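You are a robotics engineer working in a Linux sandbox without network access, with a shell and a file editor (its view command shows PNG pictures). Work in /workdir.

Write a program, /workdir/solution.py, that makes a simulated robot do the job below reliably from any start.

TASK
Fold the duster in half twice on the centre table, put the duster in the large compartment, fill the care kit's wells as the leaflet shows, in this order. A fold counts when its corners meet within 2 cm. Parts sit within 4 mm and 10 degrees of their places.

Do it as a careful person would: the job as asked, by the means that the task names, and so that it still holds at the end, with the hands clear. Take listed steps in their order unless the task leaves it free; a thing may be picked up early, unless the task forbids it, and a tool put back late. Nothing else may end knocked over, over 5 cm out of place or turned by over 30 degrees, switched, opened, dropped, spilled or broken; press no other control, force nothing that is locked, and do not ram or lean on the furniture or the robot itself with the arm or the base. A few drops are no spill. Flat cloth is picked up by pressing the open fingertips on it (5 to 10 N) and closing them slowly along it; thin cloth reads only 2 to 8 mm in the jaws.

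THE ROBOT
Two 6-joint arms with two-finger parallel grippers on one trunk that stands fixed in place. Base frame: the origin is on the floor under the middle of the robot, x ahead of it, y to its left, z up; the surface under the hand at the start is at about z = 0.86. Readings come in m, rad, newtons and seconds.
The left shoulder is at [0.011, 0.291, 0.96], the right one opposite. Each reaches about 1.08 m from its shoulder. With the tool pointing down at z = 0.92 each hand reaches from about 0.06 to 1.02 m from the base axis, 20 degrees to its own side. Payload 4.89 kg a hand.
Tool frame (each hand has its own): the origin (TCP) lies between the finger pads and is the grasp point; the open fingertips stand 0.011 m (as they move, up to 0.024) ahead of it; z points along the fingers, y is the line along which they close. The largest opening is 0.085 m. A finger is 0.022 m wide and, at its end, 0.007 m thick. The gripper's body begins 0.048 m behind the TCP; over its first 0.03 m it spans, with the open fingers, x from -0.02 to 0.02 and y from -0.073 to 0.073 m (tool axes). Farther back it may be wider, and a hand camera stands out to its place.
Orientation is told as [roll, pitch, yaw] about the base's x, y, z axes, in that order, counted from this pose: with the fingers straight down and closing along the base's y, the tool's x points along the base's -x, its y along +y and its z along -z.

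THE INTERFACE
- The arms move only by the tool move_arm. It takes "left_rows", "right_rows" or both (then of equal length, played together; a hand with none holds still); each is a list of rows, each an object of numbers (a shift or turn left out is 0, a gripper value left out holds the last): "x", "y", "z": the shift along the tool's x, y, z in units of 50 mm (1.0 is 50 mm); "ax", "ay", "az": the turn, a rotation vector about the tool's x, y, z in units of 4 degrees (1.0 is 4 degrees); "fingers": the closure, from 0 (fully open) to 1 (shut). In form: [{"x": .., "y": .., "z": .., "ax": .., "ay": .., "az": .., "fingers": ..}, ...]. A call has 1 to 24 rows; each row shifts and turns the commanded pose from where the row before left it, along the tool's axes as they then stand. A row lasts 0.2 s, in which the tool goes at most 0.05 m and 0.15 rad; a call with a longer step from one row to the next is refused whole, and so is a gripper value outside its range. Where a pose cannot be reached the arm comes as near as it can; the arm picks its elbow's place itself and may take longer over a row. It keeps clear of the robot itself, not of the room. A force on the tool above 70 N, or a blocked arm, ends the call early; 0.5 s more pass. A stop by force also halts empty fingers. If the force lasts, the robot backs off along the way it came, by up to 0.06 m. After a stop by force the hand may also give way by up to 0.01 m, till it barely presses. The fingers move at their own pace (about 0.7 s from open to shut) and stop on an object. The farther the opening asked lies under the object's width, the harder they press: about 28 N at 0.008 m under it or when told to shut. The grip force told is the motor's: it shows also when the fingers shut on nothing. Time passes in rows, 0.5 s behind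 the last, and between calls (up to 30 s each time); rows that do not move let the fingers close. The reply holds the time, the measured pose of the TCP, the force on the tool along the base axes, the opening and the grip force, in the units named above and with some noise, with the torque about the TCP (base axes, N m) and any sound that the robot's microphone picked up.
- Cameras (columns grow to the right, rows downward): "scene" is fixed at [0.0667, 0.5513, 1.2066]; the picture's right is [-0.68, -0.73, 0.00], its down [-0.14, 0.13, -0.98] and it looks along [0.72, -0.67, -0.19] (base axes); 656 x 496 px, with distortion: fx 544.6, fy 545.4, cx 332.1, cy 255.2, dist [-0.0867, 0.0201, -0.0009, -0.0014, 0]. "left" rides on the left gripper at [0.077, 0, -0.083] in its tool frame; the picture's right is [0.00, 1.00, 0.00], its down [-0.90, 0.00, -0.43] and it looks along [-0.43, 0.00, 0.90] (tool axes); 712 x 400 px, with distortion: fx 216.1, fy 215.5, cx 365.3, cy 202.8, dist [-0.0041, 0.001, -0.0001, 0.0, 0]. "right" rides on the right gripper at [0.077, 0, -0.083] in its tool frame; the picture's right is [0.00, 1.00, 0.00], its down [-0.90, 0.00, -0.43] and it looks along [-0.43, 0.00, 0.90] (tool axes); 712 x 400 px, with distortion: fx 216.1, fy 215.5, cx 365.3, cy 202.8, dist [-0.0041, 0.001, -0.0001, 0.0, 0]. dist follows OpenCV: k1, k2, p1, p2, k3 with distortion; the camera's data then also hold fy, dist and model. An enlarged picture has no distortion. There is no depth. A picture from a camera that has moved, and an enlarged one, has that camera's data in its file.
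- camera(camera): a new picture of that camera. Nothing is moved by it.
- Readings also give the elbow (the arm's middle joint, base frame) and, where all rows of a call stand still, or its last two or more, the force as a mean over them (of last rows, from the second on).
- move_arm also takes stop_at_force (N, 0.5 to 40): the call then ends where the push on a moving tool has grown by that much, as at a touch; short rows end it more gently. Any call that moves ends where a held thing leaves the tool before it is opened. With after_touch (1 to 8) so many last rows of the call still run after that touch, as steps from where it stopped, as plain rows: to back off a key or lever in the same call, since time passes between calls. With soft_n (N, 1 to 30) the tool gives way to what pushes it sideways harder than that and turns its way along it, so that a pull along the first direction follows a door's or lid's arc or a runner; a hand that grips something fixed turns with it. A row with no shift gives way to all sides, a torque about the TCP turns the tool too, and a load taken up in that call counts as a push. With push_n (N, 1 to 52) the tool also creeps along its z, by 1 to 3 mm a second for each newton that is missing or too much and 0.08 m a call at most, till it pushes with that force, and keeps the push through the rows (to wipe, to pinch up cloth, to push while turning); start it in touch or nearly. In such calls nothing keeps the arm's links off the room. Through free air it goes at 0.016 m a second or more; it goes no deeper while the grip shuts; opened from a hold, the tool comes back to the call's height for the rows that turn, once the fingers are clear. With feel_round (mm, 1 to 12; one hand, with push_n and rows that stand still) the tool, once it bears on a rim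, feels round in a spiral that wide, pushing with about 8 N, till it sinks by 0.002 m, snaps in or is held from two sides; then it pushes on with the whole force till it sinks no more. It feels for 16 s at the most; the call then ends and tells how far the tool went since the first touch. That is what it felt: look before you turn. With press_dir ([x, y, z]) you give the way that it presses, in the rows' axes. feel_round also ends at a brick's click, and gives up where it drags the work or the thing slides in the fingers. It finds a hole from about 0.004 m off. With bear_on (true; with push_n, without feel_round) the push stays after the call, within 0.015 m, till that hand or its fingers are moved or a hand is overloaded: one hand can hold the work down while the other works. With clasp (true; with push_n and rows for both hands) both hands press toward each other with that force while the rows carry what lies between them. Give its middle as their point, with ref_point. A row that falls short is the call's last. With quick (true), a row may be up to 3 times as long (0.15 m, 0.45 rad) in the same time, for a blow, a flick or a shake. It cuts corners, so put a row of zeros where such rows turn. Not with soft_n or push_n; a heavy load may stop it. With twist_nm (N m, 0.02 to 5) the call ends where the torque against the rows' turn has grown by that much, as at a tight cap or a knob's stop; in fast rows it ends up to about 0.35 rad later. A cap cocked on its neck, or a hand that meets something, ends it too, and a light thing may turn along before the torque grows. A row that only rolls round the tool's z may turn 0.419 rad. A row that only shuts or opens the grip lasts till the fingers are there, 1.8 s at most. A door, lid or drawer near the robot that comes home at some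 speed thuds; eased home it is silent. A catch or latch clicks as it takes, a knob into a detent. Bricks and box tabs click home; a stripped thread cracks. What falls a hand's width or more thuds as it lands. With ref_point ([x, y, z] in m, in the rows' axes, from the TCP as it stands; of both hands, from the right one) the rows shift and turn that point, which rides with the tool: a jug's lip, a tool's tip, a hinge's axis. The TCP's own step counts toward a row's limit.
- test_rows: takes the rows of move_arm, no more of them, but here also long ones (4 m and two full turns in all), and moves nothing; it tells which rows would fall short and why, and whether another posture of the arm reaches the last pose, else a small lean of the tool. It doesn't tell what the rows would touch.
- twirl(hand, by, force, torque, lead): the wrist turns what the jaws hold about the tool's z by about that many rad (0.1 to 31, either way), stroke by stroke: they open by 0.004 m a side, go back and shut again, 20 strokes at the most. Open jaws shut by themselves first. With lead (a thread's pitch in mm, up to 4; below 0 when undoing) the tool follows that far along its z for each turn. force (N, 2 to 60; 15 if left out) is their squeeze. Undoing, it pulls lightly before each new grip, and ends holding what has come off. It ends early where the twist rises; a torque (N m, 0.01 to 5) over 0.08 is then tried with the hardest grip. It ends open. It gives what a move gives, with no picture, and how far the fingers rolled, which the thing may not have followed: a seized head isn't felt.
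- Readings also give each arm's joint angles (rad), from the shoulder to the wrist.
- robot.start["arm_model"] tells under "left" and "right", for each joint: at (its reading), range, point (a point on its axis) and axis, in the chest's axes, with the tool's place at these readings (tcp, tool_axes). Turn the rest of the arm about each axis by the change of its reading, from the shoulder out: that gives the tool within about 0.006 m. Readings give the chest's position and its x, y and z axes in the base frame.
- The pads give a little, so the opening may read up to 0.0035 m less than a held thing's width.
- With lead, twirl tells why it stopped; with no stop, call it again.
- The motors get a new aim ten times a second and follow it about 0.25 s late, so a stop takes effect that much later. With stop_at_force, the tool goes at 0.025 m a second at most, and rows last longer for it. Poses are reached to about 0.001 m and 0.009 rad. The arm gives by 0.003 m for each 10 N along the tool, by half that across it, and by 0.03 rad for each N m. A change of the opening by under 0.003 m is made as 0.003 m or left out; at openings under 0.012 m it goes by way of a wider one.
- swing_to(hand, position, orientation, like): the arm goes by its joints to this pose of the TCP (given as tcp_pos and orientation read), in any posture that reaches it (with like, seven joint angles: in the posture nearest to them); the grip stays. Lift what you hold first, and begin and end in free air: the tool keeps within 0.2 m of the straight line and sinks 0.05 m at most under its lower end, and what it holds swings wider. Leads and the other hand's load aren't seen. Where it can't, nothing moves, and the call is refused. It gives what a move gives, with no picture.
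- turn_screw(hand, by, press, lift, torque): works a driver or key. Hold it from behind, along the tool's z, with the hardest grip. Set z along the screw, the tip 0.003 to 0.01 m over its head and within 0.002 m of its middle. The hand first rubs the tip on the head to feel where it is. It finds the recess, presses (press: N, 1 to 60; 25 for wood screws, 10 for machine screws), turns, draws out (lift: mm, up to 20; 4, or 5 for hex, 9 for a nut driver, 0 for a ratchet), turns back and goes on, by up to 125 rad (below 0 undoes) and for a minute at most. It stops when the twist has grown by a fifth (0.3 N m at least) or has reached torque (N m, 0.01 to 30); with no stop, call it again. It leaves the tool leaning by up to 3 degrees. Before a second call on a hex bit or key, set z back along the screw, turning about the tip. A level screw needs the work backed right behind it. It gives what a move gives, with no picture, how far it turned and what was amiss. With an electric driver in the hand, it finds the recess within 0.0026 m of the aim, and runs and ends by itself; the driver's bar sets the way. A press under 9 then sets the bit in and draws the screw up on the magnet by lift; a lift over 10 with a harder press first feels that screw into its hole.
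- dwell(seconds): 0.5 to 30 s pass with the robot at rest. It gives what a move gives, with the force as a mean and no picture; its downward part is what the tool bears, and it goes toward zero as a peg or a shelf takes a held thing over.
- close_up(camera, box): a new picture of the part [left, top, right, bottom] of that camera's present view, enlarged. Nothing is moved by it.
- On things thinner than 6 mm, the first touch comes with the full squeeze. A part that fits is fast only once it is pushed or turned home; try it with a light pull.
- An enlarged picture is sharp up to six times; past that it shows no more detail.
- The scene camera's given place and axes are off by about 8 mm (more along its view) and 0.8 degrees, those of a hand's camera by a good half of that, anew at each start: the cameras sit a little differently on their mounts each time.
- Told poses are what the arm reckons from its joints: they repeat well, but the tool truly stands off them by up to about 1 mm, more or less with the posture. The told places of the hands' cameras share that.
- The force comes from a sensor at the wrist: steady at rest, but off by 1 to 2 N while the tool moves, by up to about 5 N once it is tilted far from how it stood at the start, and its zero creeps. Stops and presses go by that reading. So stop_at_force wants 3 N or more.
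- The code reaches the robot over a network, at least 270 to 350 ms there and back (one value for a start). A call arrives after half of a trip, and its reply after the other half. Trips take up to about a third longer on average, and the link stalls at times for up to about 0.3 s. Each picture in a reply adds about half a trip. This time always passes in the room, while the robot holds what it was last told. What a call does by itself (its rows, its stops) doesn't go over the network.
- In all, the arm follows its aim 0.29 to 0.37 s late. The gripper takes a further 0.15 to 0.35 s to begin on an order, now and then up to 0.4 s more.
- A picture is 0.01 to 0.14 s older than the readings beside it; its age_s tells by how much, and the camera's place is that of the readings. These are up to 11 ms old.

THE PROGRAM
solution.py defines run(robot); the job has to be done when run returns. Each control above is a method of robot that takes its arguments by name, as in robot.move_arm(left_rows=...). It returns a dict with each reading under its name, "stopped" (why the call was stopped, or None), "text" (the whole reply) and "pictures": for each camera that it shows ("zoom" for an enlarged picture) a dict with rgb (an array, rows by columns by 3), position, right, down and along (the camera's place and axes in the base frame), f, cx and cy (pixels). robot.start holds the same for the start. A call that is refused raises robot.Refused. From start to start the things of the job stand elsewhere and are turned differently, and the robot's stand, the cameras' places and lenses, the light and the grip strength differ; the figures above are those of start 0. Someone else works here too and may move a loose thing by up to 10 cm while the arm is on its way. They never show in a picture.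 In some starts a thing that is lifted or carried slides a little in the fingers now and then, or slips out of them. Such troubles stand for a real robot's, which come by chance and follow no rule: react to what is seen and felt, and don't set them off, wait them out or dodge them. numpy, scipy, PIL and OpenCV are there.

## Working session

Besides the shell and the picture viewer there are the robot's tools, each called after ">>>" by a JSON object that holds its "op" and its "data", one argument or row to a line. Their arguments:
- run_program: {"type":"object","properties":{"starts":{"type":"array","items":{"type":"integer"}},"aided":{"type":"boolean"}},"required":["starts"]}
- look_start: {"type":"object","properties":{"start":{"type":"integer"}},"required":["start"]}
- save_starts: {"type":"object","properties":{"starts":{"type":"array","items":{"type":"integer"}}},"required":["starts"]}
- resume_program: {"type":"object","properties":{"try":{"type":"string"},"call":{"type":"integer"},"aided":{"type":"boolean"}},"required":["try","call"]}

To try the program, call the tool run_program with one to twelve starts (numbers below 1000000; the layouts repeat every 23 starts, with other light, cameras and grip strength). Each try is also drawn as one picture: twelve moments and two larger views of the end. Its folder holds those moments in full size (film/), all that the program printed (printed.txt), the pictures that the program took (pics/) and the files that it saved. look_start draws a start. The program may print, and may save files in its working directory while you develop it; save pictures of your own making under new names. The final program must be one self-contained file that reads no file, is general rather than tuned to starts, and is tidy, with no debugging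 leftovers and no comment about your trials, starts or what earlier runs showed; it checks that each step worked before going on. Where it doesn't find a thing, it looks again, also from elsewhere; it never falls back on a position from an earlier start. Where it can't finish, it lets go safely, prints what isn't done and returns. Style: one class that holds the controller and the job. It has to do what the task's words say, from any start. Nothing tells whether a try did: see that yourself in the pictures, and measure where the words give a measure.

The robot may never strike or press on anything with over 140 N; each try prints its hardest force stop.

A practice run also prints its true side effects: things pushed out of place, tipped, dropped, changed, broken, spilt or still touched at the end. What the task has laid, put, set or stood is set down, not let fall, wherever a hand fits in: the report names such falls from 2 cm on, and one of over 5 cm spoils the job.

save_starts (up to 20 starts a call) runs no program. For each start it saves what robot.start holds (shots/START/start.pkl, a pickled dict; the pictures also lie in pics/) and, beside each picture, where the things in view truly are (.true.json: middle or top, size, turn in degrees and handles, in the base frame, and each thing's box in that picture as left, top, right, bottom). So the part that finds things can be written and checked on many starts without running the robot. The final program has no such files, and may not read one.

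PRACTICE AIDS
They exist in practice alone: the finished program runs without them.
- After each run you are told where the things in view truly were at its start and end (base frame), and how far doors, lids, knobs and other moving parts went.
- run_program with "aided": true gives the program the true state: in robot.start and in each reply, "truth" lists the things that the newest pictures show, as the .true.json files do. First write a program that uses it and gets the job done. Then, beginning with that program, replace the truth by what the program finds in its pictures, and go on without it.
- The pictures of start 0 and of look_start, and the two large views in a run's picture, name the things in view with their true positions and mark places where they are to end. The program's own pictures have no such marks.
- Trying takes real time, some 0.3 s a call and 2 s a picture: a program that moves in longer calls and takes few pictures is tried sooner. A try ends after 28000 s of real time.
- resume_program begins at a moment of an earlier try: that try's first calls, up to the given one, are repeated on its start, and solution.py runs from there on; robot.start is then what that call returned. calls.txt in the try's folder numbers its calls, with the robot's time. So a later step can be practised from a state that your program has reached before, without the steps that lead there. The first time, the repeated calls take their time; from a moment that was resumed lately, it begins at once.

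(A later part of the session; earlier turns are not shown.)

```bash
cd /workdir && cat src/50_duster.py
```

```text
    # ---- seeing the duster ----

    def find_work_area(self):
        """Finds the bare table to the left of the board: from the table's edge, and up to the green tape dispenser."""
        near, far, _, left = self.board
        view = self.look("left", placed(self.bench, vec(near + 0.08, left + 0.25, TABLE)), 0.5, vec(0.26, 0.42, 0))
        cells = grid((near - 0.14, far + 0.1, left + 0.03, left + 0.7), 0.002, TABLE)
        pixels = project(view, placed(self.bench, cells))
        rise = np.median(np.diff(sample(view["tones"][..., 1], pixels[:70, :200]), axis=0), 1)
        edge = cells[np.argmax(rise) + 1, 0, 0] if rise.max() > 0.03 else near
        green = ndimage.binary_opening(sample(likeness(view, "green"), pixels) > 0.5, iterations=4) & (cells[..., 1] > left + 0.25)
        x, y, _ = cells[green].min(0) if green.any() else cells[-1, -1]
        self.fixtures["dispenser"] = [box_on(self.bench, (x - 0.005, x + 0.5, y - 0.005, y + 0.5), TABLE, TABLE + 0.21)]
        self.fixtures["beside the dispenser"] = [box_on(self.bench, (edge, x + 0.5, y + 0.15, y + 0.5), TABLE, TABLE + 0.3)]
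        self.zone = edge, far + 0.09, left, min(y, left + 0.5)

    def adjust_left_camera(self):
        """Finds, with the case's wells, how the left hand's camera is mounted."""
        views = [self.look("left", self.plate_middle(), distance, vec(0.11, 0.07, 0), turn(yaw * UP) @ TOOL_DOWN)
                 for yaw, distance in ((-1.9, 0.27), (-0.6, 0.33), (0.9, 0.27))]
        values, fit = self.fit_case(views, self.case, np.zeros(6), (0.008, 0.003, 0.001, 0.001), play=0.001)
        log("left mount", fit, values[3:] * 1000, (values[:3] - self.case) * 1000)
        if fit > 0.5:
            self.mount["left"] = values[3:]
        self.balance(self.developed(self.picture("left")))

    def duster_in(self, view, area, height=TABLE + 0.002):
        """The duster's outline within an area of the board's frame: its border, its corners and its size."""
        cells = placed(self.bench, grid(area, 0.001, height))
        pixels = project(view, cells)
        shown = sample(self.unhidden(view), pixels) > 0.99
        if height < BOARD + 0.005:
            shown &= ~inside(in_frame(self.case, cells), CASE_AREA, 0.02)
        colours = sample(view["colours"], pixels)
        mask = cloth_mask(colours @ np.float32([1, -1.35, 0.35]), shown) if shown.mean() > 0.1 else None
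        if mask is None or mask.sum() < 1500:
            return None
        border = cells[0, 0] + 0.001 * border_of(mask) @ turn(self.bench[2] * UP).T
        shade = np.log(cv2.GaussianBlur(colours[..., 1], (0, 0), 1.5) + 0.1)
        ripple = np.abs(shade - cv2.GaussianBlur(shade * mask, (0, 0), 8) / (cv2.GaussianBlur(1.0 * mask, (0, 0), 8) + 1e-6))
        core, hidden = ndimage.binary_erosion(mask, iterations=5), ~ndimage.binary_erosion(shown, iterations=3)
        corners = corners_of(border)
        for corner in corners:
            apart = np.linalg.norm(cells - corner["point"], axis=-1)
            corner["ripple"] = np.percentile(np.append(ripple[core & (apart < 0.045)], 0), 95)
            corner["mark"] = corner["square"] * np.exp(-(corner["ripple"] / 0.12) ** 2) * (apart[hidden].min() > 0.006)
        return {"border": border, "corners": corners, "area": mask.sum() * 1e-6, "middle": cells[mask].mean(0),
                "mask": mask, "colours": colours, "cells": cells}

    def see_duster(self):
        """Looks at the work area from above, with the right hand out of the way."""
        near, far, right, left = self.zone
        for aside in (0.0, -0.15, 0.15):
            area = near + 0.002, far, right - 0.04 + min(aside, 0), left + max(aside, 0)
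            middle = placed(self.bench, vec((near + far) / 2 - 0.02, (right + left) / 2 + aside, TABLE))
            self.travel({"right": self.rest_pose("right")} | {"left": self.viewpoint("left", middle, 0.48, alone=True)}, FULL_OPENING)
            self.call("dwell", seconds=0.5)
            duster = self.duster_in(self.close_up("left", middle + vec(0.21, 0.27, 0) * CORNERS), area)
            if duster:
                return duster
        raise Trouble("the duster was not found")

    @staticmethod
    def edge_holds(duster):
        """Pairs of places to pinch on one hem, at a corner and as far from it as the hem can be followed; best first."""
        border, holds = duster["border"], []
        for corner, way in itertools.product(duster["corners"], (-1, 1)):
            count, end = straight_run(border, corner["index"], way), None
            for other in duster["corners"]:
                steps = way * (other["index"] - corner["index"]) % len(border)
                apart = np.linalg.norm(other["point"] - corner["point"])
                if other["mark"] > 0.3 and 0.9 * DUSTER < 0.001 * steps < 1.1 * DUSTER and 0.75 * DUSTER < apart < 1.06 * DUSTER:
                    count, end = steps, other
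            if count > 115 and corner["mark"] > 0.1:
                hem = stretch_of(border, corner["index"], corner["index"] + way * count)
                inward = way * np.cross(UP, unit(hem[-1] - hem[0]))
                first = corner["point"] + BESIDE * corner["sides"][way] + WITHIN * corner["sides"][-way]
                last = (end["point"] + BESIDE * end["sides"][-way] + WITHIN * end["sides"][way] if end
                        else hem[-28] + WITHIN * inward)
                worth = 0.001 * count * (corner["mark"] + (end["mark"] if end else 0.0)) ** 0.5
                holds.append({"points": np.array([first, last]), "inward": inward, "whole": end is not None, "worth": worth})
        return sorted(holds, key=lambda hold: -hold["worth"])

    @staticmethod
    def tip_holds(duster):
        """Pairs of places to pinch: at a tip of the outline, and beside another tip that lies far from it.

        Held askew like this, the duster's free corners do not come to lie on each other.
        """
        border, holds = duster["border"], []
        for (tip, other), way in itertools.product(itertools.permutations(duster["corners"], 2), (-1, 1)):
            index = other["index"] + 60 * way
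            middle, along, wavy = line_through(stretch_of(border, index - 15, index + 15))
            points = np.array([tip["point"] + 0.022 * tip["inward"], middle + 0.008 * np.cross(UP, along)])
            span = min(np.linalg.norm(tip["point"] - other["point"]), 0.25, np.linalg.norm(points[1] - points[0]) + 0.08)
            holds.append({"points": points, "inward": None, "whole": False,
                          "worth": 0.15 * span * (1 + 0.4 * tip["mark"] + 0.2 * other["mark"] - min(100 * wavy, 0.3))})
        return holds

    # ---- handling the duster ----

    def leant_options(self, hand, tip, camera_side, opening):
        """Poses that put the fingers' lowest point at a tip and are in reach and clear, and the cost of their lean."""
        axes, lean = self.leanings(tool_axes(-UP, np.cross(camera_side, UP)), 0.8)
        points = tip - tip_ahead(opening) * axes[..., 2]
        points[:, 2] = tip[2] - (axes[:, 2] @ self.finger_balls(opening)[:, :3].T).min(1)
        good = self.reachable(hand, points, axes)
        if good.any():
            centres, radii = self.balls(hand, points[good], axes[good], opening, fingers=False)
            good[good] = (self.distance(centres) - radii).min(-1) > 0.01
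        return points[good], axes[good], (lean ** 2 + 60 * opening * axes[:, 2, 1] ** 2)[good]

    def both(self, tips, facing, opening=0.0):
        """The least leant poses for the hands at two tips, with the cameras facing along their line, and the cost."""
        line = unit(at_height(tips[1] - tips[0], 0))
        right, left = (self.leant_options(hand, tip, way * line, opening) for hand, tip, way in zip(HANDS, tips, facing))
        cost = np.add.outer(right[2], left[2])
        order = np.argsort(cost, axis=None)
        for chunk in (order[:8], order[8:100], order[100:600]):
            a, b = np.unravel_index(chunk, cost.shape) if len(chunk) else ((), ())
            apart = self.arms_apart((right[0][a], right[1][a]), (left[0][b], left[1][b]), opening) > 0.012 if len(chunk) else [False]
            if np.any(apart):
                a, b = a[np.argmax(apart)], b[np.argmax(apart)]
                return {"right": (right[0][a], right[1][a]), "left": (left[0][b], left[1][b])}, cost[a, b]
        return None, np.inf

    def course_cost(self, stations, facing, opening, limit):
        """The cost of pinching at the first pair of tips and going through the others without a wrist unwinding."""
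        total, before = 0.0, None
        for index, tips in enumerate(stations):
            poses, cost = self.both(tips, facing, 0.0 if index else opening)
            total += cost * (1 if index else 3)
            if total >= limit:
                return np.inf
            rolls = vec(*[self.skeleton(hand, poses[hand][0][None], poses[hand][1][None])["roll"][0] for hand in HANDS])
            if index and np.abs(rolls - before).max() > np.pi:
                return np.inf
            before = rolls
        return total

    def best_course(self, hold, courses, opening):
        """Shares a hold's points out to the hands, and picks one of the courses for them and the cameras' facing."""
        best = {"cost": np.inf}
        for points in (hold["points"], hold["points"][::-1]):
            for course in courses(points):
                for facing in ((1, -1), (-1, -1), (1, 1), (-1, 1)):
                    cost = course["cost"] + self.course_cost([points, *course["stations"]], facing, opening, best["cost"] - course["cost"])
                    if cost < best["cost"]:
                        best = {**course, "cost": cost, "points": points, "facing": facing, "opening": opening}
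        return best if best["cost"] < np.inf else None

    def lead(self, plan, stations, step=0.03, opening=None, spread=0.0):
        """Takes both hands through pairs of tips."""
        ways = [self.both(tips, plan["facing"], spread)[0] for tips in stations]
        if None in ways:
            raise Trouble("the duster is out of the hands' reach")
        stop = self.move(ways, step, opening)
        if stop and "left the tool" not in stop:
            raise Trouble("the arms were stopped: " + stop)
        return stop

    def tips(self):
        return np.array([point + tip_ahead(0) * axes[:, 2] for point, axes in map(self.pose, HANDS)])

    def pinching(self):
        return np.array([self.width(hand) > 0.0013 for hand in HANDS])

    def hover_over(self, plan, height):
        poses, _ = self.both(plan["points"] + height * UP, plan["facing"], plan["opening"])
        if poses is None:
            raise Trouble("the duster is out of the hands' reach")
        self.travel(poses, plan["opening"])

    def pinch(self, plan):
        """Presses the open fingertips on the cloth, closes them slowly and lifts a little; tells which hands hold it."""
        self.lead(plan, [plan["points"] + 0.007 * UP], 0.02, spread=plan["opening"])
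        self.stay(HANDS, 5, push_n=7)
        self.note("pressed")
        self.stay(HANDS, 7, np.linspace(plan["opening"], 0, 8)[1:], push_n=7)
        self.note("shut")
        self.shift(HANDS, 0.03 * UP, step=0.01)
        self.note("lifted")
        return self.pinching()

    def release(self, opening=0.03, rise=0.07):
        self.stay(HANDS, 4, np.linspace(0.012, opening, 4))
        self.note("opened")
        self.move([{hand: self.within_reach(hand, point + rise * UP, axes) for hand, (point, axes) in self.aim.items()}], 0.02)

    def tauten(self):
        """Draws the left hand away from the right till the cloth between them is straight; returns their distance."""
        tips = self.tips()
        line, span = unit(tips[1] - tips[0]), np.linalg.norm(tips[1] - tips[0])
        if span < 0.36 and self.shift(["left"], (0.365 - span) * line, step=0.004, stop_at_force=3):
            self.note("taut")
            return np.linalg.norm(np.diff(self.tips(), axis=0)) - 0.012
        return max(span, 0.365)

    def spreading_stations(self, span, reach):
        """The fingertips' way to drag out a duster that hangs from them, ending so far from the table's edge."""
        near, _, right, left = self.zone
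        y = right + np.clip((left - right - span) / 2, 0.045, 0.065)
        return [placed(self.bench, np.array([(near + s, y, TABLE + h), (near + s, min(y + span, left - 0.05), TABLE + h)]))
                for s, h in ((-0.04, 0.37), (reach - 0.22, 0.22), (reach - 0.06, 0.09), (reach, 0.025), (reach - 0.03, 0.025), (reach - 0.05, 0.04))]

    def spread(self, holds):
        """Lifts the duster by the first of the holds that the hands can take, and drags it out over the table."""
        def courses(points):
            return [{"stations": self.spreading_stations(np.linalg.norm(points[1] - points[0]), 0.3)[0:3:2], "cost": 0.0}]

        options = []
        for hold in holds:
            if options and hold["worth"] < max(option[0] for option in options):
                break
            plan = self.best_course(hold, courses, PINCH_OPENING)
            if plan:
                options.append((hold["worth"] / (1 + 0.25 * plan["cost"]), hold, plan))
        if not options:
            raise Trouble("the duster lies out of the hands' reach")
        _, hold, plan = max(options, key=lambda option: option[0])
        log("SPREAD", "tips" if hold["inward"] is None else "edge", hold["whole"], hold["worth"], plan["cost"], plan["facing"], self.cloth_err(plan["points"]))
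        self.hover_over(plan, 0.08)
        held = self.pinch(plan)
        if not held.any():
            return self.release()
        span = np.linalg.norm(plan["points"][1] - plan["points"][0])
        stations = self.spreading_stations(span, 0.32)
        self.lead(plan, stations[:1], 0.035)
        self.note("hang")
        if hold["inward"] is None and self.pinching().all():
            stations = self.spreading_stations(self.tauten(), 0.28)
        end = next((tips for tips in stations[3:] if self.both(tips, plan["facing"])[0]), stations[2])
        if self.lead(plan, [*stations[:3], end], 0.025):
            self.lead(plan, [stations[2], end], 0.025)
        self.note("laid")
        self.release()

    def folding_courses(self, hold, points):
        """Ways to lay the duster for a fold, in several directions, each as near to the right arm as there is room."""
        near, _, right, _ = self.zone
        span, held = np.linalg.norm(points[1] - points[0]), unit(points[1] - points[0])
        side = np.sign(hold["inward"] @ np.cross(held, UP))
        for angle in np.radians([90, 70, 110, 45, 135, 20, 0]):
            line = heading(angle)
            away = side * np.cross(line, UP)
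            floor = np.array([s * away + t * line for s in (-0.045, 0.2) for t in (-0.025, span + 0.025)])
            origin = vec(near + 0.005, right + 0.02, TABLE) - floor.min(0)
            stations = [placed(self.bench, origin + s * away + h * UP + np.outer([0, span], line)) for s, h in FOLD_PATH]
            yield {"stations": [stations[0], stations[1], stations[-1]], "path": stations, "away": away @ turn(self.bench[2] * UP).T,
                   "cost": 0.1 * abs(angle - np.pi / 2)}

    def corner_near(self, hand, place, sides):
        """The duster's corner near a place, with sides that run about as given, as one hand's camera shows it; or None."""
        view = self.close_up(hand, place + vec(0.07, 0.07, 0) * CORNERS)
        x, y, _ = in_frame(self.bench, place)
        duster = self.duster_in(view, widened((x, x, y, y), 0.095))
        corners = [corner for corner in (duster["corners"] if duster else ())
                   if corner["inward"] @ unit(sum(sides)) > 0.85 and np.linalg.norm(corner["point"] - place) < 0.055]
        corner = max(corners, key=lambda corner: corner["mark"], default=None)
        log("corner", hand, corner and (round(corner["mark"], 2), round(corner["square"], 2)), corner and self.cloth_err(np.array([corner["point"]] * 2)), corner and (corner["point"] - place) * 1000)
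        return corner

    def fold(self, holds, layers):
        """Lifts the duster by one hem, lays half of it down and brings the hem back onto the corners that trail."""
        plans = [self.best_course(hold, lambda points: self.folding_courses(hold, points), PINCH_OPENING + 0.007 * (layers - 1))
                 for hold in holds]
        if not any(plans):
            return None
        plan = min(filter(None, plans), key=lambda plan: plan["cost"])
        path, away = plan["path"], plan["away"]
        log("FOLD", layers, plan["cost"], plan["facing"], "away", away, self.cloth_err(plan["points"]))
        self.hover_over(plan, 0.05)
        if not self.pinch(plan).all():
            self.release()
            return None
        line = unit(path[0][1] - path[0][0])
        stop = self.lead(plan, path[:1], 0.035)
        self.note("hang")
        stop = stop or self.lead(plan, path[1:4], 0.02)
        self.note("look")
        places = path[-1] - FOLD_PATH[-1][0] * away + np.outer([-BESIDE, BESIDE], line)
        corners = [self.corner_near(hand, at_height(place, TABLE), (away, way * line)) for hand, place, way in zip(HANDS, places, (1, -1))]
        if stop or None in corners:
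            self.lead(plan, [path[2], path[1], path[1] + 0.05 * away - 0.06 * UP], 0.025)
            self.release()
            return None
        hem = corners[1]["point"] - corners[0]["point"]
        line, middle = unit(hem), at_height(corners[0]["point"] + hem / 2, TABLE)
        away = np.cross(line, UP) * np.sign(np.cross(line, UP) @ away)
        ends = middle + np.outer([-0.5, 0.5], line) * np.linalg.norm(path[0][1] - path[0][0])
        self.aim = {hand: self.pose(hand) for hand in HANDS}
        self.lead(plan, [ends + s * away + h * UP for s, h in FOLD_PATH[4:]], 0.012)
        self.note("down")
        self.release()
        self.note("left")
        return away

    @staticmethod
    def rectangle(duster):
        """The smallest rectangle round the duster: its middle, the ways along and across it, its length and its width."""
        (x, y), sizes, angle = cv2.minAreaRect(np.float32(1000 * duster["border"][:, :2]))
        along = heading(np.radians(angle + 90 * (sizes[1] > sizes[0])))
        return vec(x / 1000, y / 1000, TABLE), along, np.cross(UP, along), max(sizes) / 1000, min(sizes) / 1000

    def side_hold(self, duster, outward, within):
        """The hold at the ends of that side of the folded duster which faces most nearly in a direction."""
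        middle, along, across, length, width = self.rectangle(duster)
        out, depth, span = max([(way * along, length, width) for way in (-1, 1)] + [(way * across, width, length) for way in (-1, 1)],
                               key=lambda side: side[0] @ outward)
        points = middle + (depth / 2 - within) * out + np.outer([-1, 1], np.cross(UP, out)) * (span / 2 - BESIDE)
        return {"points": points, "inward": -out}

    def stowing_courses(self, hold, points):
        """Ways to drag the folded duster into the compartment."""
        span, held = np.linalg.norm(points[1] - points[0]), unit(points[1] - points[0])
        side = np.sign(hold["inward"] @ np.cross(held, UP))
        near, far, right, left = COMPARTMENT_AREA
        for angle, aside in itertools.product(np.radians([90, 0, 180]), (0.0, 0.012)):
            line = heading(angle)
            away = side * np.cross(line, UP)
            middle = vec((near + far) / 2 - aside, (right + left) / 2 + aside, CASE_FLOOR)
            path = [placed(self.case, middle + s * away + h * UP + np.outer([-0.5, 0.5], span * line)) for s, h in STOW_PATH]
            yield {"stations": [path[1], path[-1]], "path": path, "cost": 10 * aside}

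    def stow(self, duster, crease):
        hold = self.side_hold(duster, crease, 0.02)
        plan = self.best_course(hold, lambda points: self.stowing_courses(hold, points), 0.052)
        if plan is None:
            raise Trouble("the hands cannot take the duster to the compartment")
        log("STOW", plan["cost"], plan["facing"], self.cloth_err(plan["points"]))
        self.hover_over(plan, 0.05)
        self.pinch(plan)
        self.lead(plan, [plan["points"] + 0.19 * UP, plan["path"][0]], 0.025)
        self.note("over")
        self.picture("left")
        self.lead(plan, plan["path"][1:], 0.012)
        self.note("down")
        self.release()
        self.note("left")

    def clear_work_area(self):
        """Stands the parts that are on the duster's side of the board somewhere else."""
        for name in PARTS:
            for _ in range(4):
                if name in self.parts and in_frame(self.bench, self.middle(name))[1] > self.board[3] - 0.065:
                    self.move_part(name, False)

    def fold_duster(self):
        folds, crease = 0, None
        for _ in range(12):
            duster = self.see_duster()
            middle, along, _, length, width = self.rectangle(duster)
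            self.note("SEEN %d %.2f %.3f %.3f" % (folds, duster["area"] / DUSTER ** 2, length, width))
            holds = self.edge_holds(duster) if duster["area"] > 0.33 * DUSTER ** 2 else []
            whole = [hold for hold in holds if hold["whole"] and hold["worth"] > 0.27]
            if folds == 2:
                return duster, crease
            if folds == 1:
                crease = self.fold([self.side_hold(duster, way * along, WITHIN + 0.003) for way in (-1, 1)], 2)
                folds = 0 if crease is None else 2
            elif whole and duster["area"] > 0.7 * DUSTER ** 2:
                folds = 0 if self.fold(whole[:4], 1) is None else 1
            else:
                self.spread(sorted(holds + self.tip_holds(duster), key=lambda hold: -hold["worth"]))
        raise Trouble("the duster could not be folded")
```

```bash
cd /workdir && cat src/30_camera.py
```

```text
    # ---- cameras ----

    def view_of(self, hand, picture):
        told = np.column_stack([picture["right"], picture["down"], picture["along"]])
        view = {"hand": hand, "rgb": picture["rgb"], "told": (vec(*picture["position"]), told),
                "focal": vec(picture["f"], picture.get("fy", picture["f"])), "centre": vec(picture["cx"], picture["cy"]),
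                "dist": picture.get("dist", np.zeros(5)), "tool": self.pose(hand), "opening": self.width(hand)}
        return self.developed(view)

    @staticmethod
    def mounted(view, mount):
        """A view whose told camera pose is corrected by a shift and a turn in the camera's own axes."""
        position, axes = view["told"]
        return {**view, "position": position + axes @ mount[:3], "axes": axes @ turn(mount[3:])}

    def developed(self, view):
        """Adds the corrected pose, balanced colours and the mask of what the fingers leave free."""
        view = self.mounted(view, self.mount[view["hand"]])
        white = self.white[view["hand"]]
        colours = cv2.GaussianBlur((view["rgb"] / (170.0 if white is None else white)).astype(np.float32), (0, 0), 0.8)
        hsv = cv2.cvtColor(colours, cv2.COLOR_RGB2HSV)
        hsv[..., 0] = (hsv[..., 0] + 30) % 360 - 30
        free = np.ones(colours.shape[:2], np.float32)
        point, axes = view["tool"]
        tips, links = self.finger_balls(view["opening"]), self.hand_balls(view["opening"])[:16]
        for balls, side in itertools.product((tips, links), (-1, 1)):
            cloud = (balls[:, None, :3] + (balls[:, None, 3:] + 0.0015) * CORNERS)[side * balls[:, 1] > 0].reshape(-1, 3)
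            self.blank(free, view, point + cloud @ axes.T)
        return {**view, "colours": colours, "tones": np.log(colours + 0.25), "hsv": hsv, "free": free, "likeness": {}}

    @staticmethod
    def blank(mask, view, cloud):
        cv2.fillConvexPoly(mask, cv2.convexHull(np.clip(project(view, cloud), -5000, 5000).astype(np.int32)), 0)

    def picture(self, hand):
        return self.view_of(hand, self.call("camera", camera=hand)["pictures"][hand])

    def close_up(self, hand, points):
        """An enlarged view of the space that the given points span."""
        lens = self.robot.start["pictures"][hand]
        point, axes = self.pose(hand)
        now = self.mounted({"told": (point + axes @ CAMERA_MOUNT, axes @ CAMERA_AXES), "focal": lens["f"],
                            "centre": vec(lens["cx"], lens["cy"]), "dist": np.zeros(5)}, self.mount[hand])
        pixels = project(now, np.reshape(points, (-1, 3)))
        size = vec(*lens["rgb"].shape[1::-1])
        half = np.minimum(np.maximum(np.ptp(pixels, axis=0) / 2, size / 12), size / 2)
        middle = np.clip((pixels.min(0) + pixels.max(0)) / 2, half, size - half)
        box = [int(round(edge)) for edge in (*(middle - half), *(middle + half))]
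        return self.view_of(hand, self.call("close_up", camera=hand, box=box)["pictures"]["zoom"])

    def viewpoint(self, hand, target, distance, axes=TOOL_DOWN, alone=False):
        """A free pose, leant as little as can be from the given axes, that has the target in clear sight."""
        leant, _ = self.leanings(axes)
        for further in (0.0, 0.04, 0.08, 0.14):
            points = target - leant @ ((distance + further) * CLEAR_SIGHT + CAMERA_MOUNT)
            good = self.reachable(hand, points, leant, STRETCH - 0.005)
            good &= self.clearance(hand, points, leant, FULL_OPENING) > 0.02
            good &= alone | (self.apart_from_other(hand, points, leant) > 0.02)
            if good.any():
                return points[np.argmax(good)], leant[np.argmax(good)]
        raise Trouble("no place to look from")

    def look(self, hand, target, distance, extent, axes=TOOL_DOWN):
        """Brings a camera to bear on a box (half sizes: extent) around the target and returns the view."""
        self.travel({hand: self.viewpoint(hand, target, distance, axes)}, FULL_OPENING if self.load[hand] is None else None)
        self.call("dwell", seconds=0.5)
        return self.close_up(hand, target + extent * CORNERS)

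    # ---- finding the case ----

    def well(self, name):
        return placed(self.case, vec(*PARTS[name]["well"], CASE_FLOOR))

    def plate_middle(self):
        return placed(self.case, vec(0, (PLATE_AREA[2] + PLATE_AREA[3]) / 2, PLATE))

    def spot_case(self, view):
        """How well the case's dark rim and free wells can be matched in a wide view, and its place and turn there."""
        step, area, half = 0.002, (0.35, 1.3, -0.9, 0.5), 0.23
        pixels = project(view, grid(area, step, RIM - 0.003))
        plan, shown = sample(view["tones"][..., 1], pixels), sample(view["free"], pixels) > 0.99
        plan[~shown] = plan[shown].mean()
        cells = grid((-half, half + step / 2, -half, half + step / 2), step, 0)
        best = -1.0, None
        for angle in np.radians(np.arange(-42, 43, 3)):
            local = cells @ turn(angle * UP)
            dark = inside(local, CASE_AREA) & ~inside(local, PLATE_AREA)
            used = inside(local, CASE_AREA, 0.012) & ~inside(local, COMPARTMENT_AREA)
            for name, part in PARTS.items():
                well = np.linalg.norm(local[..., :2] - part["well"], axis=-1) < part["shape"][0][0] + WELL_PLAY
                dark, used = dark | well, used & ~(well & (name in self.seated))
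            pattern = ((dark[used].mean() - dark) * used).astype(np.float32)
            weight = (used / used.sum()).astype(np.float32)
            spread = cv2.matchTemplate(plan ** 2, weight, cv2.TM_CCORR) - cv2.matchTemplate(plan, weight, cv2.TM_CCORR) ** 2
            fit = cv2.matchTemplate(plan, pattern, cv2.TM_CCORR) / (used.sum() * pattern[used].std() * np.sqrt(spread + 0.003))
            row, column = np.unravel_index(np.argmax(fit), fit.shape)
            if fit[row, column] > best[0]:
                best = fit[row, column], vec(area[0] + half + row * step, area[2] + half + column * step, angle)
        return best

    def plate_edges(self, eye):
        """Points on the free wells' rims and the plate's border as seen from an eye, the ways onto the plate, and weights."""
        ring = np.array([heading(angle) for angle in np.arange(32) * np.pi / 16])
        pieces = [(vec(*part["well"], PLATE) + (part["shape"][0][0] + WELL_PLAY) * ring, ring, np.ones(len(ring)))
                  for name, part in PARTS.items() if name not in self.seated]
        near, far, right, left = PLATE_AREA
        corners = np.array([(near, right, PLATE), (far, right, PLATE), (far, left, PLATE), (near, left, PLATE)])
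        for start, end in zip(corners, np.roll(corners, -1, 0)):
            inward = np.cross(UP, unit(end - start))
            line = np.linspace(start, end, 22)[1:-1] + (RIM - PLATE) * UP * ((eye - start) @ inward < 0)
            pieces.append((line, np.tile(inward, (len(line), 1)), np.full(len(line), 0.25)))
        return [np.concatenate(column) for column in zip(*pieces)]

    def fit_case(self, views, case, mount=None, reaches=(0.005, 0.002, 0.001), play=0.1):
        """Fits the case, and a camera's mount if one is given, to the plate's edges; also tells the share that fits."""
        guess = np.concatenate([case, [] if mount is None else mount])
        doubt = vec(play, play, 6 * play, *[0.015] * 3, *[0.025] * 3)[:len(guess)]

        def shown(view, values, points):
            return project(view if mount is None else self.mounted(view, values[3:]), placed(values, points))

        def misses(values):
            return np.concatenate([weights * np.sum((shown(view, values, points) - edges) * normals, -1)
                                   for view, points, edges, normals, weights in seen] + [(values - guess) / doubt])

        values, masks = guess, [self.unhidden(view) for view in views]
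        for reach in reaches:
            seen, count = [], 0
            for view, mask in zip(views, masks):
                points, inward, weights = self.plate_edges(in_frame(values, view["position"]))
                pixels = shown(view, values, points)
                normals = unit(shown(view, values, points + 1e-4 * np.cross(inward, UP)) - pixels)[:, ::-1] * vec(-1, 1)
                normals *= np.sign(np.sum(normals * (shown(view, values, points + 1e-4 * inward) - pixels), -1))[:, None]
                span = max(2.0, reach * pixels_per_metre(view, placed(values, points.mean(0))))
                edges, steepness = nearest_edges(view["tones"][..., 1], pixels, normals, span)
                visible = sample(mask, pixels[None])[0] > 0.99
                good = visible & (steepness > 0.015)
                seen.append((view, points[good], edges[good], normals[good], weights[good]))
                count += visible.sum()
            values = least_squares(misses, values, loss="cauchy", f_scale=0.7, x_scale=0.001).x
        gaps = misses(values)[:-len(guess)] / np.concatenate([weights for *_, weights in seen])
        return values, np.sum(np.abs(gaps) < 2.0) / max(count, 16)

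    def set_case(self, case):
        """Takes a new pose of the case, and of the parts that sit in it."""
        self.case = case
        self.fixtures["case"] = [box_on(case, CASE_AREA, TABLE, RIM), box_on(case, PLATE_AREA, PLATE, 2.0),
                                 box_on(case, COMPARTMENT_AREA, CASE_FLOOR + self.lining, 2.0)]
        for name in self.seated:
            self.parts[name] = {"foot": self.well(name), "axis": UP, "mark": 1.0}

    def balance(self, view):
        """Takes the grey board's colour beside the case as that camera's white."""
        local = grid(widened(CASE_AREA, 0.045), 0.004, BOARD)
        pixels = project(view, placed(self.case, local[~inside(local, CASE_AREA, 0.015) & (local[..., 0] < 0)]))[None]
        self.white[view["hand"]] = np.median(sample(view["rgb"], pixels)[sample(view["free"], pixels) > 0.99], 0)

    def find_board(self, view):
        step = 0.002
        self.bench = self.case
        cells = grid(widened(CASE_AREA, 0.2), step, BOARD)
        grey = np.clip(2 - sample(view["hsv"][..., 1], project(view, placed(self.bench, cells))) / 0.07, -1, 1)
        grey[inside(cells, CASE_AREA, 0.02)] = 0
        cover = ndimage.uniform_filter(grey, np.round(BOARD_SIZE / step).astype(int), mode="constant", cval=-1)
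        x, y, _ = cells.reshape(-1, 3)[np.argmax(cover + 2 * inside(cells, (0, 0, 0, 0), 0.06))] - step / 2
        self.board = widened((x, x, y, y), *BOARD_SIZE / 2)
        self.fixtures["board"] = [box_on(self.bench, self.board, TABLE, BOARD)]

    def look_for_case(self):
        """Finds the case from high above and returns the view that shows it."""
        last = [] if self.case is None else [self.case + vec(-0.03, 0, 0)]
        for place in last + [(0.76, -0.2), (0.85, 0.0), (0.8, -0.45)]:
            wide = self.look("right", at_height(place, TABLE), 0.45, vec(0.25, 0.4 if last else 0.5, 0))
            fit, case = self.spot_case(wide)
            if fit > 0.45:
                self.set_case(self.fit_case([wide], case)[0])
                return wide
        raise Trouble("the care kit was not found")

    def find_case(self):
        """Finds the case and its board, and with its wells finds how the right hand's camera is mounted."""
        self.fixtures["unseen"] = [UNSEEN]
        wide = self.look_for_case()
        views = [self.look("right", self.plate_middle(), distance, vec(0.11, 0.07, 0),
                           turn(vec(roll, pitch, 0)) @ turn(yaw * UP) @ TOOL_DOWN)
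                 for yaw, pitch, roll, distance in ((1.4, 0, 0.3, 0.25), (0.6, 0.35, -0.25, 0.33), (0, -0.35, 0, 0.23),
                                                    (-1.4, 0, -0.3, 0.25), (0, 0.15, 0, 0.23))]
        values, fit = self.fit_case(views, self.case, np.zeros(6), (0.007, 0.003, 0.001, 0.001))
        if fit < 0.6:
            raise Trouble("the wells could not be measured")
        self.mount["right"] = values[3:]
        self.set_case(values[:3])
        self.balance(self.developed(wide))
        self.find_board(self.developed(wide))

    def support(self, points, margin=0.0):
        """The height of the surface under points."""
        local = in_frame(self.case, points)
        return np.select([inside(local, PLATE_AREA), inside(local, CASE_AREA),
                          inside(in_frame(self.bench, points), self.board, margin)],
                         [PLATE, CASE_FLOOR + self.lining, BOARD], TABLE)

    # ---- finding the parts ----

    @staticmethod
    def length(name):
        return PARTS[name]["shape"][-1][2]

    def middle(self, name):
        return self.parts[name]["foot"] + self.parts[name]["axis"] * self.length(name) / 2

    def unhidden(self, view, name=None):
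        """The mask of the pixels that neither the fingers nor the parts (but for the named one) cover."""
        mask = view["free"].copy()
        if self.grip:
            self.blank(mask, view, view["tool"][0] + self.load["right"][:-8, :3] @ view["tool"][1].T)
        distances = {other: np.linalg.norm(self.middle(other) - view["position"]) for other in self.parts}
        for other, part in self.parts.items():
            if other != name and part["mark"] > 0 and distances[other] < distances.get(name, 9) + 0.01:
                for radius, low, high, _ in PARTS[other]["shape"]:
                    low = PLATE - CASE_FLOOR if other in self.seated and low == 0 else low - 0.001
                    self.blank(mask, view, outline(view, part["foot"][None], part["axis"][None],
                                                   (radius + 0.001, low, high + 0.001))[0][0])
        return mask

    def outlines(self, name, view, foot, axis, count=8):
        """The colour and the outline of each of a part's cylinders; what is sunk into the plate has no share."""
        shape = PARTS[name]["shape"]
        for index, cylinder in enumerate(shape):
            points, pixels, normals, share = outline(view, foot, axis, cylinder, count, *shape[index + 1:])
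            sunk = (points[..., 2] < PLATE - 0.002) & inside(in_frame(self.case, foot), PLATE_AREA)[:, None]
            yield cylinder[3], points, pixels, normals, share * ~sunk

    def evidence(self, name, views, masks, foot, axis, gap):
        """For arrays of poses: how well the visible outline shows the part's colour against another, and how much is visible."""
        total = seen = 0.0
        for view, mask in zip(views, masks):
            span = (gap * pixels_per_metre(view, foot + axis * self.length(name) / 2))[:, None, None]
            for index, (colour, _, pixels, normals, share) in enumerate(self.outlines(name, view, foot, axis)):
                within, without = pixels - span * normals, pixels + span * normals
                step = np.linalg.norm(sample(view["tones"], within) - sample(view["tones"], without), axis=-1)
                share = (0.4 if index and colour == "black" else 1.0) * share * sample(mask, within)
                tint = sample(likeness(view, colour), within)
                total += np.sum(share * tint * np.minimum(step / COLOURS[colour][3], 1), -1)
                seen += share.sum(-1)
        return total / np.maximum(seen, min(0.3 + 0.3 * len(views), 1.2)), seen

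    def fit_part(self, name, views, foot, axis, play, masks=None):
        """Moves a part's rough pose within its play (shifts, turns) till its outline lies on edges; marks it from 0 to 1.

        Each picture may shift a little as well, as the arm's readings are not exact.
        """
        masks = masks or [self.unhidden(view, name) for view in views]
        half = self.length(name) / 2
        start = foot + half * axis
        scales = [pixels_per_metre(view, start) for view in views]
        values = np.zeros(5 + 2 * len(views))

        def posed(values):
            shifted = [{**view, "centre": view["centre"] + 0.0007 * scale * shift}
                       for view, scale, shift in zip(views, scales, values[5:].reshape(-1, 2))]
            return start + values[:3] @ play[0], turn(values[3:5] @ play[1]), shifted

        def gaps(values):
            centre, turned, shifted = posed(values)
            return np.concatenate([np.sum((project(shifted[index], centre + local @ turned.T) - edges) * normals, -1) / scales[index]
                                   for index, local, edges, normals in seen])

        for reach in (0.005, 0.003, 0.002, 0.001):
            centre, turned, shifted = posed(values)
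            seen, columns = [], []
            for index, (view, mask, scale) in enumerate(zip(shifted, masks, scales)):
                for colour, (points,), (pixels,), (normals,), (share,) in self.outlines(
                        name, view, (centre - half * turned @ axis)[None], (turned @ axis)[None], 16):
                    rough = 0.0007 * (colour == "bristle")
                    edges, steepness = nearest_edges(view["tones"], pixels, normals, max(1.5, (reach + rough) * scale),
                                                     likeness(view, colour), 0.0012 * scale)
                    tint = sample(likeness(view, colour), (edges - 0.0012 * scale * normals)[None])[0]
                    seen.append((index, (points - centre) @ turned, edges, normals))
                    columns.append([share * (sample(mask, pixels[None])[0] > 0.99), 0 * share + rough,
                                    np.minimum(steepness / (0.2 * COLOURS[colour][3]), 1) * (0.5 + 0.5 * tint)])
            shares, roughness, trusts = np.hstack(columns)
            for _ in range(3):
                now = gaps(values)
                slopes = np.stack([gaps(values + 1e-3 * step) - now for step in np.eye(len(values))], 1) / 1e-3
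                weights = shares * trusts / (1 + (now / (0.3 * reach + roughness)) ** 2) / 0.0001 ** 2
                values = values - np.linalg.solve(slopes.T * weights @ slopes + np.eye(len(values)),
                                                  slopes.T * weights @ now + values)
        centre, turned, shifted = posed(values)
        foot, axis = centre - half * turned @ axis, turned @ axis
        fitting = np.sum(shares * trusts * (np.abs(gaps(values)) < 0.0007 + roughness)) / max(shares.sum(), 0.6)
        shown, visible = self.evidence(name, shifted, masks, foot[None], axis[None], 0.0015)
        return {"foot": foot, "axis": axis, "mark": np.sqrt(shown[0] * fitting), "visible": visible[0]}

    def best_fits(self, name, views, masks, foot, axis, play, count):
        """Fits the most promising few of many rough poses."""
        marks = self.evidence(name, views, masks, foot, axis, 0.0025)[0]
        radius, _, body, _ = PARTS[name]["shape"][0]
        others = [other for other, part in self.parts.items() if other == name or part["mark"] == 0]
        for height in (0.3 * body, 0.7 * body):
            marks[self.distance(foot + height * axis, [*others, *self.fixtures]) < radius - 0.004] = 0
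        for _ in range(count):
            best = np.argmax(marks)
            if marks[best] > 0.15:
                yield self.fit_part(name, views, foot[best], axis[best], play(axis[best]), masks)
            marks[(np.linalg.norm(foot - foot[best], axis=1) < 0.012) & (axis @ axis[best] > 0.95)] = 0

    def search(self, name, views, places, askew):
        """The best pose of a part near any of the given places (standing, lying or, if asked, askew) and its close rivals."""
        radius, _, body, colour = PARTS[name]["shape"][0]
        half = self.length(name) / 2
        masks = [self.unhidden(view, name) for view in views]
        floor = places + (self.support(places) - places[:, 2])[:, None] * UP
        lures = []
        for view, mask in zip(views, masks):
            busy = np.linalg.norm(cv2.morphologyEx(view["tones"], cv2.MORPH_GRADIENT, np.ones((3, 3))), axis=-1)
            lure = (likeness(view, colour) * mask * (0.1 + np.minimum(2 * busy / COLOURS[colour][3], 1) ** 2)).astype(np.float32)
            size = radius * view["focal"][0] / max(view["position"][2] - PLATE, 0.1)
            lures.append(cv2.GaussianBlur(lure, (0, 0), size) - 0.7 * cv2.GaussianBlur(lure, (0, 0), 2.5 * size))

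        def tilted(tilt, count, around=2 * np.pi):
            return [np.cos(tilt) * UP + np.sin(tilt) * heading(angle) for angle in np.arange(count) * around / count]

        ends = len(PARTS[name]["shape"])
        postures = [([UP] + tilted(0.38, 4 if half < radius else 0), half, 700), (tilted(np.pi / 2, 10 * ends, np.pi * ends), radius, 700)]
        if askew:
            postures += [(tilted(tilt, 14), body / 2 * np.cos(tilt) + radius * np.sin(tilt) - 0.005, 300) for tilt in (0.4, 0.8, 1.2)]
        found = []
        for axes, rise, count in postures:
            middles = floor + rise * UP
            lure = np.max([sample(image, project(view, middles)[:, None])[:, 0] for view, image in zip(views, lures)], 0)
            middles = middles[np.argsort(-lure)[:count]]
            axis = np.repeat(axes, len(middles), 0)
            foot = np.tile(middles, (len(axes), 1)) - axis * (half if rise == half else body / 2)
            found += self.best_fits(name, views, masks, foot, axis, lambda rough: freedom(rough, 0.01 if askew else 0.003, 0.15),
                                    4 if count > 300 else 2)
        rivals = []
        for part in sorted(found, key=lambda part: -part["mark"]):
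            apart = all(np.linalg.norm(part["foot"] - other["foot"] + half * (part["axis"] - other["axis"])) > 0.02 for other in rivals)
            if apart and part["mark"] > max([0.7 * SURE] + [other["mark"] - 0.15 for other in rivals]):
                rivals.append(part)
        return rivals[:3]

    def top_first(self, name, views, part):
        """Turns a lying part's pose end for end if its seam, or else its place beside the board, says so."""
        foot, axis, length = part["foot"], part["axis"], self.length(name)
        if len(PARTS[name]["shape"]) > 1:
            return part
        vote = 10 * axis[2] if abs(axis[2]) > 0.5 else 0.02 * np.sign(axis @ (foot - at_height(self.bench, foot[2])))
        for view in views if PARTS[name]["seam"] and abs(axis[2]) <= 0.5 else ():
            near = unit(np.cross(axis, np.cross(view["position"] - foot, axis)))
            band = PARTS[name]["shape"][0][0] * turn(np.linspace(-0.9, 0.9, 15)[:, None] * axis) @ near
            for sign, height in ((1, SEAM * length), (-1, (1 - SEAM) * length)):
                pixels = project(view, foot + (height + np.arange(-0.0035, 0.0036, 0.00025))[:, None, None] * axis + band)
                if sample(view["free"], pixels).min() > 0.99:
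                    tones = sample(view["tones"], pixels)
                    line = np.median(np.linalg.norm(2 * tones[5:-5] - tones[:-10] - tones[10:], axis=-1), 1)
                    vote += sign * line.max()
        return part if vote > 0 else {**part, "foot": foot + length * axis, "axis": -axis}

    def levelled(self, name, views, part):
        """A fitted pose made exact if the part plainly stands or lies on a level surface, else None."""
        radius, _, body, _ = PARTS[name]["shape"][0]
        foot, axis = part["foot"], part["axis"]
        under = self.support(foot + np.outer([0.005, body - 0.005], axis))
        if axis[2] > np.cos(0.2):
            top = foot + axis * self.length(name)
            foot, axis = at_height(top, self.support(top, radius / 2)), UP
        elif abs(axis[2]) < 0.3 and under[0] == under[1]:
            foot, axis = at_height(foot, under[0] + radius), unit(at_height(axis, 0))
        else:
            return None
        level = self.fit_part(name, views, foot, axis, freedom(axis))
        in_case = inside(in_frame(self.case, foot), CASE_AREA, 0.01)
        return level if level["mark"] > part["mark"] - 0.15 and not in_case else None

    def inspect(self, name, guess):
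        """Measures a part's doubtful pose from close by and from three sides."""
        half = self.length(name) / 2
        middle = guess["foot"] + half * guess["axis"]
        views = [self.look("right", middle, 0.23, half + 0.025, turn(lean) @ turn(yaw * UP) @ TOOL_DOWN)
                 for yaw, lean in ((1.2, vec(0.3, 0, 0)), (0, vec(0, -0.3, 0)), (-1.2, vec(-0.3, 0, 0)))]
        places = at_height(middle, 0) + grid(widened((0, 0, 0, 0), 0.025), 0.002, 0).reshape(-1, 3)
        fits = [self.fit_part(name, views, guess["foot"], guess["axis"], freedom(guess["axis"], 0.02, 0.3)),
                *self.search(name, views, places, True)]
        part = self.top_first(name, views, max(fits, key=lambda part: part["mark"]))
        log("inspected", name, guess["mark"], part["mark"], self.err(name, part))
        return self.levelled(name, views, part) or part

    def sits(self, name, views):
        """Whether views show a part standing in its well."""
        part = self.fit_part(name, views, self.well(name), UP, freedom(UP, lean=0.15 if len(views) > 1 else 1e-4))
        log("sits", name, len(views), part["mark"], part["visible"], (part["foot"] - self.well(name)) * 1000, part["axis"][2])
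        top = part["foot"] + self.length(name) * (part["axis"] - UP)
        return part["mark"] > (LIKELY if name in self.seated else SURE) and np.linalg.norm(top - self.well(name)) < 0.0045

    def check_case(self):
        """Finds the case anew and sees which parts sit in their wells; returns the views of the plate."""
        self.look_for_case()
        views = [self.look("right", self.plate_middle() + 0.02 * UP, 0.28, vec(0.13, 0.1, 0.02), turn(vec(roll, 0.1, 0)) @ TOOL_DOWN)
                 for roll in (0.4, -0.4)]
        self.set_case(self.fit_case(views, self.case)[0])
        self.seated = {name for name in PARTS if self.sits(name, views)}
        self.set_case(self.case)
        return views

    def survey(self):
        """Looks for all parts: in front of the case first, then farther round for those that are missing."""
        self.fixtures["unseen"] = [UNSEEN]
        views, doubts = self.check_case() if self.parts else [], {}
        wanted = sorted(set(PARTS) - self.seated, key=lambda name: list(COLOURS).index(PARTS[name]["shape"][0][3]))
        for name in set(wanted) & set(self.parts):
            self.parts[name]["mark"] = 0.0
        near, _, right, left = self.board
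        for x, ys in ((near + 0.05, (right + 0.03, (right + left) / 2, left)), (near + 0.2, (left, 0, right - 0.05)),
                      (near + 0.12, (right - 0.12, -0.1, 0.1, left + 0.15))):
            if not wanted:
                break
            views += [self.look("right", placed(self.bench, vec(x, y, PLATE)), 0.31, vec(0.12, 0.19, 0)) for y in ys]
            places = placed(self.bench, grid((near - 0.06, x + 0.13, min(ys) - 0.18, max(ys) + 0.16), 0.004, 0).reshape(-1, 3))
            for name in list(wanted):
                rivals = self.search(name, views, places, len(views) > 5)
                log("search", name, len(views), vec(0, *[r["mark"] for r in rivals]), self.err(name, rivals[0]) if rivals else "")
                if rivals:
                    level = self.levelled(name, views, self.top_first(name, views, rivals[0]))
                    self.parts[name] = level or rivals[0]
                    doubts[name] = [] if level and len(rivals) == 1 else rivals
                    if rivals[0]["mark"] > (SURE if PARTS[name]["shape"][0][3] not in ("black", "white") else 0.55):
                        wanted.remove(name)
        for name, rivals in doubts.items():
            if rivals:
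                self.parts[name] = max((self.inspect(name, rival) for rival in rivals), key=lambda part: part["mark"])
        del self.fixtures["unseen"]
```

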